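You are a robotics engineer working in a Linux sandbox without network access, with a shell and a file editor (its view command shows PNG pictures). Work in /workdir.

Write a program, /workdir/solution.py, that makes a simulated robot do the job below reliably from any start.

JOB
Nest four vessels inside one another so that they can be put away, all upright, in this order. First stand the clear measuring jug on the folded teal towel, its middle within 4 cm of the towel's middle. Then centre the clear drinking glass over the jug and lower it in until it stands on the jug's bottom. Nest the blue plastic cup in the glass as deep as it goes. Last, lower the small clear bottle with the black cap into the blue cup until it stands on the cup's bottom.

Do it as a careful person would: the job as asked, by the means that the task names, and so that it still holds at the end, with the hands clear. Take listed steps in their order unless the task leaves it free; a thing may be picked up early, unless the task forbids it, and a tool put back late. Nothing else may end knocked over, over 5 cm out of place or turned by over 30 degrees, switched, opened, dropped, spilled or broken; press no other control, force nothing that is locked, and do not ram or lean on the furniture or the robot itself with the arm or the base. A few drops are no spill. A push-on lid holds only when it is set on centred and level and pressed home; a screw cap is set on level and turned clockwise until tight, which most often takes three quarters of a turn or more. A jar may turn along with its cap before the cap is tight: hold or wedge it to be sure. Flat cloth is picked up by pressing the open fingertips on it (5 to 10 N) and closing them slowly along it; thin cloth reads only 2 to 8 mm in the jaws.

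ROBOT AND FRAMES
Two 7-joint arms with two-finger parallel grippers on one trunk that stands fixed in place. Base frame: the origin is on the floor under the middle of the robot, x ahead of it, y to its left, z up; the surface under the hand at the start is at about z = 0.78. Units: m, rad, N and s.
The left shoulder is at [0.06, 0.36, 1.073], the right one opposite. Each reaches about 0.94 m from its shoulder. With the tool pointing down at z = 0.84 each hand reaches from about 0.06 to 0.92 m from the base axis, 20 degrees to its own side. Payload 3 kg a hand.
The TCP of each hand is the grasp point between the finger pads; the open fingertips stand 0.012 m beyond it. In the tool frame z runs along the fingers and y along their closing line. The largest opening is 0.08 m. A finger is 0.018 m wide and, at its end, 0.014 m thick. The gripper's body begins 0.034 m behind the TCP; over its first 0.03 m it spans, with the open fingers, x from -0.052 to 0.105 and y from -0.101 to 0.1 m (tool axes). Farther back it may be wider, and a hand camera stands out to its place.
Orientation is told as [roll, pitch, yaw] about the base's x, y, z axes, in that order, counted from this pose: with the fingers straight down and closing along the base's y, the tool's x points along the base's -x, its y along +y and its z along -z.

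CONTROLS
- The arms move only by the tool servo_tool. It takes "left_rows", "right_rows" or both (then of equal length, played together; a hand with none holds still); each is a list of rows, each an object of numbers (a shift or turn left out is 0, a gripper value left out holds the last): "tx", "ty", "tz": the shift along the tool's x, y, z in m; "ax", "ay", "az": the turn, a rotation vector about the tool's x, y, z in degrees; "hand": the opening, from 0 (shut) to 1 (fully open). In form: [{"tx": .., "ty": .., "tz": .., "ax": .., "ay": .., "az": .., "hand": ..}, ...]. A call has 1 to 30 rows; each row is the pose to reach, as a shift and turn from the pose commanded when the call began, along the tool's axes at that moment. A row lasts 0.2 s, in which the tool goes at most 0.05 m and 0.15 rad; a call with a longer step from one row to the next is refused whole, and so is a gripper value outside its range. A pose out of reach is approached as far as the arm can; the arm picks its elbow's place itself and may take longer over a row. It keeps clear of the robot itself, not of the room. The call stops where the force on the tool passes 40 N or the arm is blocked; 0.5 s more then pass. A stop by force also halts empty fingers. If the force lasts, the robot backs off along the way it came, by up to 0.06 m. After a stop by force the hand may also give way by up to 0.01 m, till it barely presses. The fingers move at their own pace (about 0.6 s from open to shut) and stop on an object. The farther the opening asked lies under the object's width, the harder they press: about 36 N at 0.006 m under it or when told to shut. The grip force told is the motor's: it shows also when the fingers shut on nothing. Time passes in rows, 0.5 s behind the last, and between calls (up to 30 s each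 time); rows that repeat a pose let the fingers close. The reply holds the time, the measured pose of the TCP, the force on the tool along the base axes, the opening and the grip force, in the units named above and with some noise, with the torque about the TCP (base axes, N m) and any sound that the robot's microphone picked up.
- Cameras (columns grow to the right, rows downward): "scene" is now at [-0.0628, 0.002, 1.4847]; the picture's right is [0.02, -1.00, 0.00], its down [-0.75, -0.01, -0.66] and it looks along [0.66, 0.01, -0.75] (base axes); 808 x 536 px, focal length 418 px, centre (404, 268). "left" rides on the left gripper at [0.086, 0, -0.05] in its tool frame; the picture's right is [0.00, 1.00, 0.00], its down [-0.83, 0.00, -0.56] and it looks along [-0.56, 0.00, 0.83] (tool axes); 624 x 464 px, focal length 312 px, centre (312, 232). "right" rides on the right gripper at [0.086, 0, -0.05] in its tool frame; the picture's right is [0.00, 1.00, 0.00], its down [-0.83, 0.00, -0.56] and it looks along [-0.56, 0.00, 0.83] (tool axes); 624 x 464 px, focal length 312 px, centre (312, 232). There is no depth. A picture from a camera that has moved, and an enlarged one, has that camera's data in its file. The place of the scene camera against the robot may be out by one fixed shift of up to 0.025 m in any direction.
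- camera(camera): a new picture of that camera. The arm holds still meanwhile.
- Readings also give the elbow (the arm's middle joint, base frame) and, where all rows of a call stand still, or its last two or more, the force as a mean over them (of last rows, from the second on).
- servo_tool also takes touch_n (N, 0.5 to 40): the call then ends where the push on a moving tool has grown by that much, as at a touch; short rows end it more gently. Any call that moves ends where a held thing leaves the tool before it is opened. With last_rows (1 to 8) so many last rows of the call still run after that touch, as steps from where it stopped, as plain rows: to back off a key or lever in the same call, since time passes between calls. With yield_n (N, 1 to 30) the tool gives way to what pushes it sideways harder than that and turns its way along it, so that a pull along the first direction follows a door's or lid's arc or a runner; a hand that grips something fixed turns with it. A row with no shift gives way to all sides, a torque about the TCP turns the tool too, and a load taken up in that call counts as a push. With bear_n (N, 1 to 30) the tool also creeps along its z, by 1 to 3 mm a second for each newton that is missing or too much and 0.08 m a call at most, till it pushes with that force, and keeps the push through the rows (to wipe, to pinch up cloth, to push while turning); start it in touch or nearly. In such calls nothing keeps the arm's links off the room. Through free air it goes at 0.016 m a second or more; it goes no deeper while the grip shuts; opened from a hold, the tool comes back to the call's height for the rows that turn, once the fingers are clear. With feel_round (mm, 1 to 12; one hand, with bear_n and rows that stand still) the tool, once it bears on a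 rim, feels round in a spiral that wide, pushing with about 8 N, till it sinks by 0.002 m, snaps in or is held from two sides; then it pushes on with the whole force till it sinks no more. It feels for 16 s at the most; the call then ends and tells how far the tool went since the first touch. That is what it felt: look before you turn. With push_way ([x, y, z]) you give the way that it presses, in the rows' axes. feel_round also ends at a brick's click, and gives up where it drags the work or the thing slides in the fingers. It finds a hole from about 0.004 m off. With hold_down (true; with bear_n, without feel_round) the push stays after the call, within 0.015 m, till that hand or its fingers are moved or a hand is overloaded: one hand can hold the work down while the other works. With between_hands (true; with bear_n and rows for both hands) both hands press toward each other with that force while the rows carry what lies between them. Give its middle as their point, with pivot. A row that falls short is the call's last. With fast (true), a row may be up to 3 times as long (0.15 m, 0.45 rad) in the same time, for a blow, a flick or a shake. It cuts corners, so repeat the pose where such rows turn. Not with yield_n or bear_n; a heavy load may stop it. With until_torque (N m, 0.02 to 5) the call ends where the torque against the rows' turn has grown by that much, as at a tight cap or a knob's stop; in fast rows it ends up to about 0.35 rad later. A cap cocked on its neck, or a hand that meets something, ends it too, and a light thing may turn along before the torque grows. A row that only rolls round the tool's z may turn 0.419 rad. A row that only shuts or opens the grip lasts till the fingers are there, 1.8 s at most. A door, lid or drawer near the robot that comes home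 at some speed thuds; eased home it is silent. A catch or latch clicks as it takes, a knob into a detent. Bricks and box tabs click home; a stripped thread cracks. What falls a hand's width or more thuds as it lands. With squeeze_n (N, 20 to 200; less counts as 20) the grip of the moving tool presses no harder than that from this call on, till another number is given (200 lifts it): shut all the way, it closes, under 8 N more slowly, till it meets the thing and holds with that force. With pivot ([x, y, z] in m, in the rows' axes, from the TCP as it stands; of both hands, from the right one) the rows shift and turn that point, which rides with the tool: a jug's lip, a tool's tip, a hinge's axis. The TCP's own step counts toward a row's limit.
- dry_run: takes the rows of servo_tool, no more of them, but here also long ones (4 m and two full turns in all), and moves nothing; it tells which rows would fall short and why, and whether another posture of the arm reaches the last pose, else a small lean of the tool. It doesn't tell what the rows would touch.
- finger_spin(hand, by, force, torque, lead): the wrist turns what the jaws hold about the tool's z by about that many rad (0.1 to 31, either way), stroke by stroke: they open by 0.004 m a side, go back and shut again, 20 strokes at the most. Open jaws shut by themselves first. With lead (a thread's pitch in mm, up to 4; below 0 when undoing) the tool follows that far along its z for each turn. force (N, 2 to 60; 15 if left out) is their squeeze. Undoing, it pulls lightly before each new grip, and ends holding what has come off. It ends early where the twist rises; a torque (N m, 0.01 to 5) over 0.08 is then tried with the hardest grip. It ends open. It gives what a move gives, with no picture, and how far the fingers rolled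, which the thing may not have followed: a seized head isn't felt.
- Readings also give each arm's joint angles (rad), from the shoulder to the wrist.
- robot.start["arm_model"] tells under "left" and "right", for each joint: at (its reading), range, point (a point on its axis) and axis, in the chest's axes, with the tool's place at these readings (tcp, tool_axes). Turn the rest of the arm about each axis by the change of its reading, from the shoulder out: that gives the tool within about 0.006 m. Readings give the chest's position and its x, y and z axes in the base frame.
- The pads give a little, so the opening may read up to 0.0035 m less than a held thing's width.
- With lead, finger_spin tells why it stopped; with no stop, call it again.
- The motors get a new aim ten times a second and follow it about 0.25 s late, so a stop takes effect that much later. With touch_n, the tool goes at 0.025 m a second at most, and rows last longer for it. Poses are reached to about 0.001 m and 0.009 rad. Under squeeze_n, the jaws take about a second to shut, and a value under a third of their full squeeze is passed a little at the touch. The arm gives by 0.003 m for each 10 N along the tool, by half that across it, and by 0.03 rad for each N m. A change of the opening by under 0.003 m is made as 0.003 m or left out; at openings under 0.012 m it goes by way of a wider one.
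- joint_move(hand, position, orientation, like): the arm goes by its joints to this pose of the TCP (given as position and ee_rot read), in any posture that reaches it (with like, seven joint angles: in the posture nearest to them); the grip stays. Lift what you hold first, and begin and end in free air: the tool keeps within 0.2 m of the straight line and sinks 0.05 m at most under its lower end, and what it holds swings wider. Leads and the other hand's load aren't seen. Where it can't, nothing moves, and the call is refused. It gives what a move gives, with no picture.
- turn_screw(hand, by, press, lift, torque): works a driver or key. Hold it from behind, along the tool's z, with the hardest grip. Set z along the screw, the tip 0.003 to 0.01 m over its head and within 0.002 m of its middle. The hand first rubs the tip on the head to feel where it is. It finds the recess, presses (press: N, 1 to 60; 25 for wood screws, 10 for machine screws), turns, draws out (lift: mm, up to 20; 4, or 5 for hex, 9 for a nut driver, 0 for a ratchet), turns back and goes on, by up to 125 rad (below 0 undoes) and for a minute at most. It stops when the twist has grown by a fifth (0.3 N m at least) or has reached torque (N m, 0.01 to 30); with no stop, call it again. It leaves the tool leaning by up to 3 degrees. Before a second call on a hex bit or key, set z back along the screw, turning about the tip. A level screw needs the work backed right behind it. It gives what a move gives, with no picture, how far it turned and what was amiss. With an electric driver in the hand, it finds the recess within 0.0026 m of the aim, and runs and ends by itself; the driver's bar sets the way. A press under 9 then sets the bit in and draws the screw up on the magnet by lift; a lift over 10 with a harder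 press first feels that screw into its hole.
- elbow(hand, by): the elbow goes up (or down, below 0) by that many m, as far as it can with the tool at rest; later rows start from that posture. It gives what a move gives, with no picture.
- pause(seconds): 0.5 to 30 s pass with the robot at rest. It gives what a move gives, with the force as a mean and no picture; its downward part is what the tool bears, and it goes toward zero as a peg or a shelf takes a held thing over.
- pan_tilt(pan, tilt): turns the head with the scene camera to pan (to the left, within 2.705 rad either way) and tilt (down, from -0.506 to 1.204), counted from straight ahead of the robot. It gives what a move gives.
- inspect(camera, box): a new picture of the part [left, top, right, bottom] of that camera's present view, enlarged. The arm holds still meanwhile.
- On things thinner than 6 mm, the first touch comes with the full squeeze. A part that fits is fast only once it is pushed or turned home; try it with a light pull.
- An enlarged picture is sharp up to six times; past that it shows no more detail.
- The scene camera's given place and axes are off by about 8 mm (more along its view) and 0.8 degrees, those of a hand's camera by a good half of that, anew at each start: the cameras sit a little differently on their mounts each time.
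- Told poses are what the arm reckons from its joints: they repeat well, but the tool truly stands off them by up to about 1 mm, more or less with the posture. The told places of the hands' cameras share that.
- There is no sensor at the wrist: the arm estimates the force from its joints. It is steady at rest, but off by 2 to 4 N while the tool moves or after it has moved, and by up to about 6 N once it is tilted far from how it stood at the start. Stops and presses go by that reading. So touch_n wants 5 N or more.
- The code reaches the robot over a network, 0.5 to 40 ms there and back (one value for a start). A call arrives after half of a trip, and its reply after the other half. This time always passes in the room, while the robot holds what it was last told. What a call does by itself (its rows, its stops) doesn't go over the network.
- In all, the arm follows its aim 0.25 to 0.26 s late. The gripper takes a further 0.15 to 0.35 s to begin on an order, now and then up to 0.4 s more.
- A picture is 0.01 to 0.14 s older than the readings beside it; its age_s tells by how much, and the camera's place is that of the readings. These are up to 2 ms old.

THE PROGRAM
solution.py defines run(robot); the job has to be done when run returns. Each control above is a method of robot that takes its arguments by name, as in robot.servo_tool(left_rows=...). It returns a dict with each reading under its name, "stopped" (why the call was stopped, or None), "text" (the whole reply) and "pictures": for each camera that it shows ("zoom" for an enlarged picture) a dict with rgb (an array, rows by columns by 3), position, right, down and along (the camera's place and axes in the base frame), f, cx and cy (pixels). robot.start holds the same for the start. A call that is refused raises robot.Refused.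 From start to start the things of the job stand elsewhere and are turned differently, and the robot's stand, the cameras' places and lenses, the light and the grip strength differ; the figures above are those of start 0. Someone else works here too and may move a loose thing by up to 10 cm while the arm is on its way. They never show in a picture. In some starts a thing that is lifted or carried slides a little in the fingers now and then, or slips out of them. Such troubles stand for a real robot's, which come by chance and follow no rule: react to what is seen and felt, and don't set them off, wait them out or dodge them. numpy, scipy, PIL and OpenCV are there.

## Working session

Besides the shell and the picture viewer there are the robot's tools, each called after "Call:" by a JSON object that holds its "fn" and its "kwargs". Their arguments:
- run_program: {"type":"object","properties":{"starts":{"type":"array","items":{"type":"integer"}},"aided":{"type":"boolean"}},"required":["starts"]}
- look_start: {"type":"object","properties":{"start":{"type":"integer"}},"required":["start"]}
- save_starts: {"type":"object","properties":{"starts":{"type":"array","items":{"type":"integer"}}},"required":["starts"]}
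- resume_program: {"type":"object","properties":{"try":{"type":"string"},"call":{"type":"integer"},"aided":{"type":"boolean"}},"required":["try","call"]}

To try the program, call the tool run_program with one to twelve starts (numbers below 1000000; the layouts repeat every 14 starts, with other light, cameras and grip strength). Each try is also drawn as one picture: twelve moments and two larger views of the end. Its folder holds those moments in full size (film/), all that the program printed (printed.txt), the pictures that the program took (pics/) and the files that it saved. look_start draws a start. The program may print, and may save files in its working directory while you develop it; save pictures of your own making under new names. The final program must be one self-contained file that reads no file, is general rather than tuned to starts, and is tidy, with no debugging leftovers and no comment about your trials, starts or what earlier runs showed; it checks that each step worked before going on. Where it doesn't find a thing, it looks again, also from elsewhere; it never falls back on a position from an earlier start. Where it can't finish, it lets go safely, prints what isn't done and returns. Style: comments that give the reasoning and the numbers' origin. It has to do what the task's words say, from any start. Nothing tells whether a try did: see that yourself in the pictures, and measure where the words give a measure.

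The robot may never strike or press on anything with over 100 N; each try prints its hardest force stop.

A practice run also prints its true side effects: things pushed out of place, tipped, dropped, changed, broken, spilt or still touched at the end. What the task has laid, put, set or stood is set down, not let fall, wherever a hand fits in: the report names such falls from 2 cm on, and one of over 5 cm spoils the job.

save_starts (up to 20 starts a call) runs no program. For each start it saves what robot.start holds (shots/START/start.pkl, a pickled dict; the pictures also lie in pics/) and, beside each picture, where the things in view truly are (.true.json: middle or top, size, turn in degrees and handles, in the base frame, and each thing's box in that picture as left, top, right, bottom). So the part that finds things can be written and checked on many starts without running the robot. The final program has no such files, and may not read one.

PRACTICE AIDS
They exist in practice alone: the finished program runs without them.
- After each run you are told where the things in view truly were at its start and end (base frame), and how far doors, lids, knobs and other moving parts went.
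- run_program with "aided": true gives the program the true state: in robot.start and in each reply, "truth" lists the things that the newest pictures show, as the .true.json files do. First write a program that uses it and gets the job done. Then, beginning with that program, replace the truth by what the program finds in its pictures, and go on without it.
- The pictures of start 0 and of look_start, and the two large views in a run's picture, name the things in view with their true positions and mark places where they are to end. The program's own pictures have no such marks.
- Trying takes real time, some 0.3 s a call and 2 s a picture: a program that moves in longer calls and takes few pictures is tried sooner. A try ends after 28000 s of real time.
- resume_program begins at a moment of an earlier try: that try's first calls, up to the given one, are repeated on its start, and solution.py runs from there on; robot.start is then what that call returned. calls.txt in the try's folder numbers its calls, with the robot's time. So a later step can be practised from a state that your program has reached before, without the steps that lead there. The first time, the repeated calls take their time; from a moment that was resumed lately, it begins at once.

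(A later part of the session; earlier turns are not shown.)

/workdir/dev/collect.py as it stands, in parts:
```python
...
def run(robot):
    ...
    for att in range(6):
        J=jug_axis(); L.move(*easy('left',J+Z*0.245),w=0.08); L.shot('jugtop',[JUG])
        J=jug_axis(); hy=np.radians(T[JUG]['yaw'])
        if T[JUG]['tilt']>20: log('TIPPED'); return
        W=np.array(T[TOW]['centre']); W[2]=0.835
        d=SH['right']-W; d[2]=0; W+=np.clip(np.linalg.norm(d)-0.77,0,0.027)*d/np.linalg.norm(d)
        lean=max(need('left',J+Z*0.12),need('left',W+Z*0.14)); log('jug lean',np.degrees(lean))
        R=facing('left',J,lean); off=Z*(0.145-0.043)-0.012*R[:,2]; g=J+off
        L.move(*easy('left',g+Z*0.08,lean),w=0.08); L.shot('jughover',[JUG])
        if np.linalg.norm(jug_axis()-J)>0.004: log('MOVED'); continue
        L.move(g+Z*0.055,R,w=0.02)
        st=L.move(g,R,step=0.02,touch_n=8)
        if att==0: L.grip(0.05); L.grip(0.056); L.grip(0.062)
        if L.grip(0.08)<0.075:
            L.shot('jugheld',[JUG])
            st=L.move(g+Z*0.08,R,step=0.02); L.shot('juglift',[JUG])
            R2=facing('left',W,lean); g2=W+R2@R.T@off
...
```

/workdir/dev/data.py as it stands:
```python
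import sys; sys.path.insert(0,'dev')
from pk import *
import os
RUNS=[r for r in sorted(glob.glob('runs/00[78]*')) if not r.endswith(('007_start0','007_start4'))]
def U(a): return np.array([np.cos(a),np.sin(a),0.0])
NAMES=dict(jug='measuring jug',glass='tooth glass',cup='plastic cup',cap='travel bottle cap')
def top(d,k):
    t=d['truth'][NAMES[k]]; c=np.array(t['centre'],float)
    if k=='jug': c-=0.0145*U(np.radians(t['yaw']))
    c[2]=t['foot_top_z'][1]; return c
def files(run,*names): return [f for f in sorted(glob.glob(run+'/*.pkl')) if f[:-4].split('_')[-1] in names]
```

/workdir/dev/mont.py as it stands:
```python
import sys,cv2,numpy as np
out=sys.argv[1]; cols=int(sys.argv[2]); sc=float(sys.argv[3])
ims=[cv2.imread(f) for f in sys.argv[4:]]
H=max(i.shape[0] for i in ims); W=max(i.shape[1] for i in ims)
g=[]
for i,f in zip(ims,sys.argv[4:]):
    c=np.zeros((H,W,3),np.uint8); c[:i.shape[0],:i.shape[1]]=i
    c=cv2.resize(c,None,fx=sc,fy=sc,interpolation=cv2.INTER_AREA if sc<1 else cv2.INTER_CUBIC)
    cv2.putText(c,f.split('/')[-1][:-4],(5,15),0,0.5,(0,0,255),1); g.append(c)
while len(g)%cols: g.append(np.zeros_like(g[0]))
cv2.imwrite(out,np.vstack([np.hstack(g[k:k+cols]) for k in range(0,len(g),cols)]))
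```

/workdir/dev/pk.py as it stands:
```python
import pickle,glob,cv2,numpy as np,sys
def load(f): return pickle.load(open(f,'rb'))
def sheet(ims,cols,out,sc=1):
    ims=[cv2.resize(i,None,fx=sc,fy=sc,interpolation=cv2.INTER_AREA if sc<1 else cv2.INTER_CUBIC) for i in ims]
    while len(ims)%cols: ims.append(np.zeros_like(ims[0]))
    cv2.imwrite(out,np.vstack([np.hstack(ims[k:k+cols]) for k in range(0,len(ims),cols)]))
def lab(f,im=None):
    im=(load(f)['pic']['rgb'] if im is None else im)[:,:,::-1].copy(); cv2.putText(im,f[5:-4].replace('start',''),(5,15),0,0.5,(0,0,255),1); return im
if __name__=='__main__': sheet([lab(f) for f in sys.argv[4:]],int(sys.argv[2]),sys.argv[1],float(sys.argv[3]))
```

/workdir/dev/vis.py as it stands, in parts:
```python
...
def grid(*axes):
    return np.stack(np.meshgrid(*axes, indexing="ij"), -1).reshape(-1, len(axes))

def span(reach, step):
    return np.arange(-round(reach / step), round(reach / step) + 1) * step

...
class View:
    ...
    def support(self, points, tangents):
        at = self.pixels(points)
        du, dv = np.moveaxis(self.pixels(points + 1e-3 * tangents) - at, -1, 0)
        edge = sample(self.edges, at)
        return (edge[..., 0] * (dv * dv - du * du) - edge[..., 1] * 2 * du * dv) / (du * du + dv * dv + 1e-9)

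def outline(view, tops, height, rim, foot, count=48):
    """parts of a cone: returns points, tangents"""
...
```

View /workdir/dev/a.png

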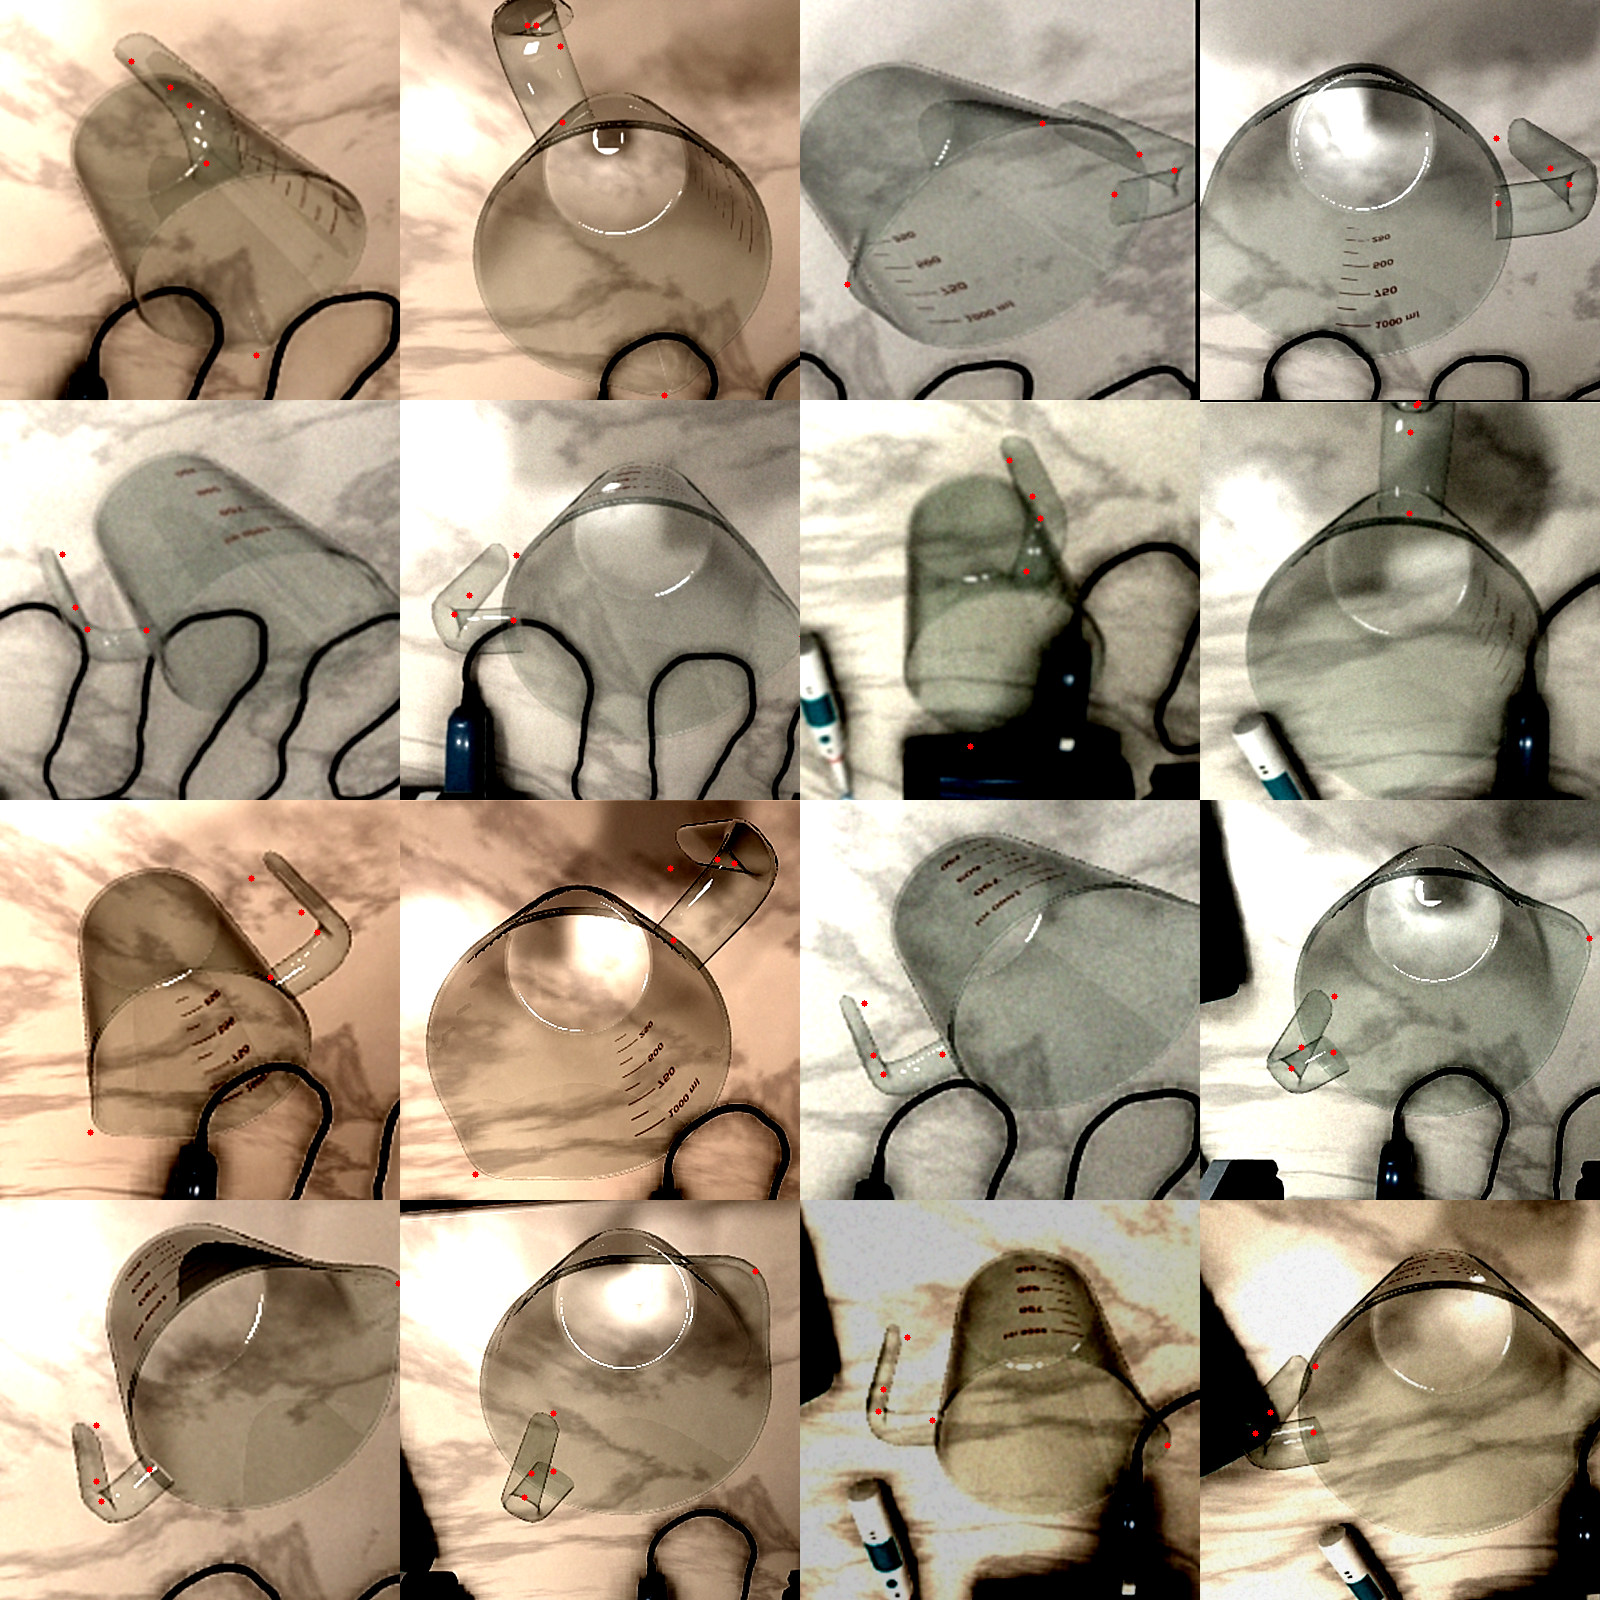

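```bash
cd /workdir && cat > /tmp/h2.py <<'E'
import sys; sys.path.insert(0,'dev')
from data import *; from vis import *
from scipy.optimize import minimize
X=pickle.load(open('dev/X.pkl','rb'))
np.set_printoptions(linewidth=200,precision=2,suppress=True)
JUG=(0.145,0.0595,0.0497)
def handle(v,t,yaws,p):
    z0,z1,r0,r1,wide,thin=p
    out=np.stack([np.cos(yaws),np.sin(yaws),0*yaws],-1)[:,None]; across=np.cross(UP,out); S=[]
    for (a,b) in (((0.063,z0),(0.088,z1)),((r0,-0.035),(r1,-0.10))):
        k=np.linspace(0,1,10)[:,None]; line=np.array(a)*(1-k)+np.array(b)*k
        P=t+out*line[:,:1]+UP*line[:,1:]; T=P[:,-1:]-P[:,:1]; T/=np.linalg.norm(T,axis=-1,keepdims=True); flat=np.cross(T,across)
        n=np.cross(T,P-v.place); na,nf=np.sum(n*across,-1,keepdims=True),np.sum(n*flat,-1,keepdims=True)
        off=(wide**2*na*across+thin**2*nf*flat)/np.hypot(wide*na,thin*nf)
        S+=[v.support(P+off,T),v.support(P-off,T)]
    return np.concatenate(S,1).mean(1)
O=[]
for run in RUNS:
    for fn in files(run,'survey')[:3]+files(run,'jugtop')[-1:]+files(run,'jughover')[-1:]+files(run,'nestL','nest0'):
        d=load(fn); v=View(d['pic'],X[run,d['side']]); t=top(d,'jug')
        F=grid(span(.005,.0005),span(.005,.0005),[0])+t; t=F[v.support(*outline(v,F,*JUG)).mean(1).argmax()]
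        O.append((run,fn,v,t,np.radians(d['truth']['measuring jug']['yaw'])))
p=np.array([-0.017,-0.017,0.096,0.091,0.009,0.005])
f=lambda p:-np.mean([handle(v,t,np.array([y]),p*1e-3)[0] for _,_,v,t,y in O])
r=minimize(f,p*1e3,method='Powell',options=dict(xtol=0.05,ftol=1e-3),bounds=[(x-5,x+5) if i<4 else (x-3,x+4) for i,x in enumerate(p*1e3)]); print(r.x,r.fun); p=r.x*1e-3
Y=np.radians(np.arange(0,360,1.0))
def rep(S,y):
    e=np.degrees((Y-y+np.pi)%(2*np.pi)-np.pi); i=S.argmax(); return f'{e[i]:5.0f} {S[i]:.2f}/{S[abs((e-e[i]+180)%360-180)>25].max():.2f}'
for run in RUNS:
    oo=[o for o in O if o[0]==run]; S=[handle(v,t,Y,p) for _,_,v,t,y in oo]
    print(run[5:].ljust(12),rep(np.mean(S[:3],0),oo[0][4]),'|',*[rep(S[i],oo[i][4]) for i in (3,4)],'both',rep((S[3]+S[4])/2,oo[3][4]),'|',*[rep(S[i],oo[i][4]) for i in (5,6)])
E
time python3 /tmp/h2.py
python3 - <<'E'
import json,glob,numpy as np
for s in range(14):
    T={}
    for f in glob.glob(f'/workdir/shots/{s}/pics/*.true.json'):
        for t in json.load(open(f))['things']: T[t['name']]=t
    g=lambda n:np.array(T[n]['centre'][:2]) if n in T else np.full(2,np.nan)
    W=g('folded hand towel'); J=g('measuring jug'); V=[g(n) for n in ('tooth glass','plastic cup','travel bottle')]
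    print(s,'towel',W,T['folded hand towel']['yaw'],'dR %.3f'%np.linalg.norm(W-[0.06,-0.36]),'jug',J,T['measuring jug']['yaw'],'dL %.3f'%np.linalg.norm(J-[0.06,0.36]),'nest-dist',np.round([np.linalg.norm(v-W) for v in V],2),'reach',np.round([np.linalg.norm(v-[0.06,-0.36]) for v in V],2),'mutual',np.round([np.linalg.norm(V[a]-V[b]) for a,b in ((0,1),(0,2),(1,2))],3))
E
```

```text
[-12.03 -12.03  95.42  92.88  11.44   6.22] -0.4749359292252052
007_start1       1 0.44/0.17 |     1 0.74/0.25     1 0.61/0.30 both     1 0.68/0.23 |     0 0.72/0.09     0 0.31/0.15
007_start2       0 0.60/0.03 |    -1 0.65/0.22    -1 0.31/0.25 both    -1 0.48/0.16 |     0 0.65/0.19    -1 0.53/0.15
007_start3      69 0.23/0.22 |     1 0.47/0.38     1 0.42/0.30 both     1 0.45/0.30 |     0 0.54/0.33     0 0.46/0.15
007_start5       1 0.34/0.12 |   -49 0.18/0.17     0 0.41/0.16 both     0 0.28/0.09 |     0 0.45/0.15    -1 0.46/0.18
007_start8       1 0.51/0.11 |     0 0.67/0.18     0 0.43/0.24 both     0 0.55/0.19 |     0 0.24/0.13     0 0.57/0.20
008_start0       0 0.52/0.05 |     0 0.70/0.22     1 0.61/0.31 both     0 0.64/0.14 |     0 0.55/0.22     1 0.48/0.06
008_start10      0 0.60/0.22 |     0 0.72/0.32     0 0.74/0.33 both     0 0.73/0.30 |     1 0.40/0.15     0 0.52/0.23
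008_start13      0 0.50/0.11 |     1 0.47/0.21     1 0.51/0.18 both     1 0.49/0.17 |     0 0.41/0.10     0 0.54/0.21
008_start4      -1 0.52/0.10 |    -1 0.72/0.22    -1 0.66/0.35 both    -1 0.69/0.21 |    -1 0.46/0.28     0 0.59/0.15
008_start7       0 0.66/0.21 |     0 0.83/0.34    -1 0.60/0.31 both    -1 0.68/0.28 |     0 0.52/0.25     0 0.61/0.13
0 towel [0.658 0.138] -89.0 dR 0.778 jug [0.685 0.391] -56.0 dL 0.626 nest-dist [0.51 0.58 0.49] reach [0.74 0.62 0.6 ] mutual [0.155 0.143 0.097]
1 towel [0.769 0.016] -30.0 dR 0.803 jug [0.755 0.417] -155.0 dL 0.697 nest-dist [0.3  0.44 0.32] reach [0.83 0.7  0.7 ] mutual [0.202 0.129 0.119]
2 towel [0.718 0.049] -124.0 dR 0.775 jug [0.685 0.456] 107.0 dL 0.632 nest-dist [0.26 0.35 0.4 ] reach [0.61 0.8  0.65] mutual [0.223 0.159 0.171]
3 towel [0.701 0.055] 85.0 dR 0.764 jug [0.778 0.449] -80.0 dL 0.723 nest-dist [0.31 0.39 0.46] reach [0.62 0.74 0.65] mutual [0.149 0.148 0.122]
4 towel [0.692 0.12 ] -93.0 dR 0.794 jug [0.732 0.373] 113.0 dL 0.672 nest-dist [0.35 0.66 0.47] reach [0.78 0.75 0.65] mutual [0.326 0.181 0.201]
5 towel [0.73  0.004] 175.0 dR 0.762 jug [0.827 0.288] 170.0 dL 0.770 nest-dist [0.22 0.42 0.35] reach [0.76 0.79 0.65] mutual [0.202 0.172 0.146]
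6 towel [0.654 0.051] -155.0 dR 0.722 jug [0.606 0.33 ] -173.0 dL 0.547 nest-dist [0.3  0.43 0.4 ] reach [0.56 0.73 0.6 ] mutual [0.212 0.114 0.131]
7 towel [ 0.721 -0.003] -101.0 dR 0.751 jug [0.661 0.305] 92.0 dL 0.604 nest-dist [0.25 0.22 0.4 ] reach [0.77 0.65 0.65] mutual [0.126 0.202 0.178]
8 towel [0.803 0.041] 5.0 dR 0.844 jug [0.771 0.322] 136.0 dL 0.712 nest-dist [0.24 0.51 0.39] reach [0.73 0.82 0.7 ] mutual [0.287 0.156 0.159]
9 towel [0.733 0.097] 63.0 dR 0.813 jug [0.687 0.424] -161.0 dL 0.630 nest-dist [0.29 0.47 0.45] reach [0.72 0.75 0.6 ] mutual [0.176 0.181 0.152]
10 towel [0.794 0.028] 179.0 dR 0.830 jug [0.668 0.31 ] -42.0 dL 0.610 nest-dist [0.27 0.38 0.44] reach [0.74 0.58 0.65] mutual [0.173 0.182 0.111]
11 towel [0.748 0.102] -105.0 dR 0.829 jug [0.746 0.492] 166.0 dL 0.699 nest-dist [0.29 0.64 0.5 ] reach [0.62 0.65 0.65] mutual [0.37  0.238 0.14 ]
12 towel [0.799 0.08 ] 178.0 dR 0.860 jug [0.695 0.366] -145.0 dL 0.635 nest-dist [0.3  0.53 0.44] reach [0.62 0.7  0.65] mutual [0.289 0.18  0.109]
13 towel [ 0.769 -0.036] -85.0 dR 0.780 jug [0.784 0.219] -91.0 dL 0.738 nest-dist [0.26 0.31 0.37] reach [0.64 0.77 0.65] mutual [0.146 0.118 0.133]
real	0m8.721s
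user	0m8.563s
sys	0m0.324s
```

```bash
cd /workdir && for r in runs/008*; do echo $r; grep -E "jug lean|jughover|jugheld|juglift|jugarrive meas|nestL|grip 0.08 0.0[56]" $r/log.txt | cut -c1-110; done
python3 - <<'E'
import json,glob,numpy as np
for s in (0,5,8,12):
    T={}
    for f in glob.glob(f'/workdir/shots/{s}/pics/*.true.json'):
        for t in json.load(open(f))['things']: T[t['name']]=t
    print(s,[(n,t['centre'][:2],t['size'][2]) for n,t in T.items()])
E
```

```text
runs/008_start0
jug lean 0.0
     jughover measuring jug [0.685, 0.391, 0.852] yaw -56.0 tilt 0
grip 0.08 0.0596 0.1 [-1.4, 1.3, 1.0] t 47.5 None
     jugheld measuring jug [0.685, 0.391, 0.853] yaw -56.0 tilt 0
     juglift measuring jug [0.684, 0.391, 0.932] yaw -56.0 tilt 0
     jugarrive measuring jug [0.653, 0.118, 0.93] yaw -81.0 tilt 1
     nestL measuring jug [0.653, 0.118, 0.908] yaw -81.0 tilt 0
runs/008_start10
jug lean 0.0
     jughover measuring jug [0.668, 0.31, 0.852] yaw -42.0 tilt 0
grip 0.08 0.0592 0.0 [-2.4, 1.0, 0.9] t 49.6 None
     jugheld measuring jug [0.668, 0.31, 0.853] yaw -42.0 tilt 0
     juglift measuring jug [0.668, 0.31, 0.932] yaw -43.0 tilt 0
     jugarrive measuring jug [0.776, 0.002, 0.933] yaw -64.0 tilt 0
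     nestL measuring jug [0.776, 0.002, 0.908] yaw -64.0 tilt 0
runs/008_start13
jug lean 4.0
     jughover measuring jug [0.784, 0.219, 0.852] yaw -91.0 tilt 0
grip 0.08 0.0628 0.0 [-1.1, 0.5, 0.2] t 50.6 None
     jugheld measuring jug [0.784, 0.218, 0.853] yaw -91.0 tilt 1
     juglift measuring jug [0.783, 0.218, 0.932] yaw -90.0 tilt 1
     jugarrive measuring jug [0.753, -0.053, 0.933] yaw -110.0 tilt 2
     nestL measuring jug [0.754, -0.054, 0.908] yaw -110.0 tilt 0
runs/008_start4
jug lean 0.0
     jughover measuring jug [0.732, 0.373, 0.852] yaw 113.0 tilt 0
grip 0.08 0.059 0.1 [0.1, 0.8, 1.6] t 48.5 None
     jugheld measuring jug [0.732, 0.374, 0.853] yaw 113.0 tilt 0
     juglift measuring jug [0.733, 0.374, 0.933] yaw 113.0 tilt 1
     jugarrive measuring jug [0.673, 0.12, 0.935] yaw 90.0 tilt 0
     nestL measuring jug [0.673, 0.119, 0.908] yaw 90.0 tilt 0
runs/008_start7
jug lean 0.0
     jughover measuring jug [0.665, 0.27, 0.853] yaw 94.0 tilt 0
jug lean 0.0
     jughover measuring jug [0.668, 0.234, 0.852] yaw 101.0 tilt 0
grip 0.08 0.0596 0.1 [1.1, -0.7, 1.9] t 48.0 None
     jugheld measuring jug [0.668, 0.234, 0.853] yaw 101.0 tilt 0
     juglift measuring jug [0.668, 0.235, 0.932] yaw 101.0 tilt 1
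     jugarrive measuring jug [0.724, 0.012, 0.932] yaw 85.0 tilt 1
     nestL measuring jug [0.723, 0.011, 0.908] yaw 85.0 tilt 0
0 [('measuring jug', [0.685, 0.391], 0.145), ('folded hand towel', [0.658, 0.138], 0.055), ('tooth glass', [0.803, -0.355], 0.13), ('plastic cup', [0.677, -0.446], 0.1), ('travel bottle', [0.66, -0.35], 0.078), ('travel bottle cap', [0.66, -0.35], 0.015)]
5 [('measuring jug', [0.827, 0.288], 0.145), ('folded hand towel', [0.73, 0.004], 0.055), ('tooth glass', [0.804, -0.206], 0.13), ('plastic cup', [0.846, -0.404], 0.1), ('travel bottle', [0.71, -0.35], 0.078), ('travel bottle cap', [0.71, -0.35], 0.015)]
8 [('measuring jug', [0.771, 0.322], 0.145), ('folded hand towel', [0.803, 0.041], 0.055), ('tooth glass', [0.774, -0.195], 0.13), ('plastic cup', [0.87, -0.465], 0.1), ('travel bottle', [0.76, -0.35], 0.078), ('travel bottle cap', [0.76, -0.35], 0.015)]
12 [('measuring jug', [0.695, 0.366], 0.145), ('folded hand towel', [0.799, 0.08], 0.055), ('tooth glass', [0.65, -0.18], 0.13), ('plastic cup', [0.749, -0.452], 0.1), ('travel bottle', [0.71, -0.35], 0.078), ('travel bottle cap', [0.71, -0.35], 0.015)]
```

```bash
cd /workdir && python3 dev/mont.py dev/a.png 3 0.7 shots/{1,5,8,10,12,13}/pics/000_scene.png
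```

```text
(no output)
```

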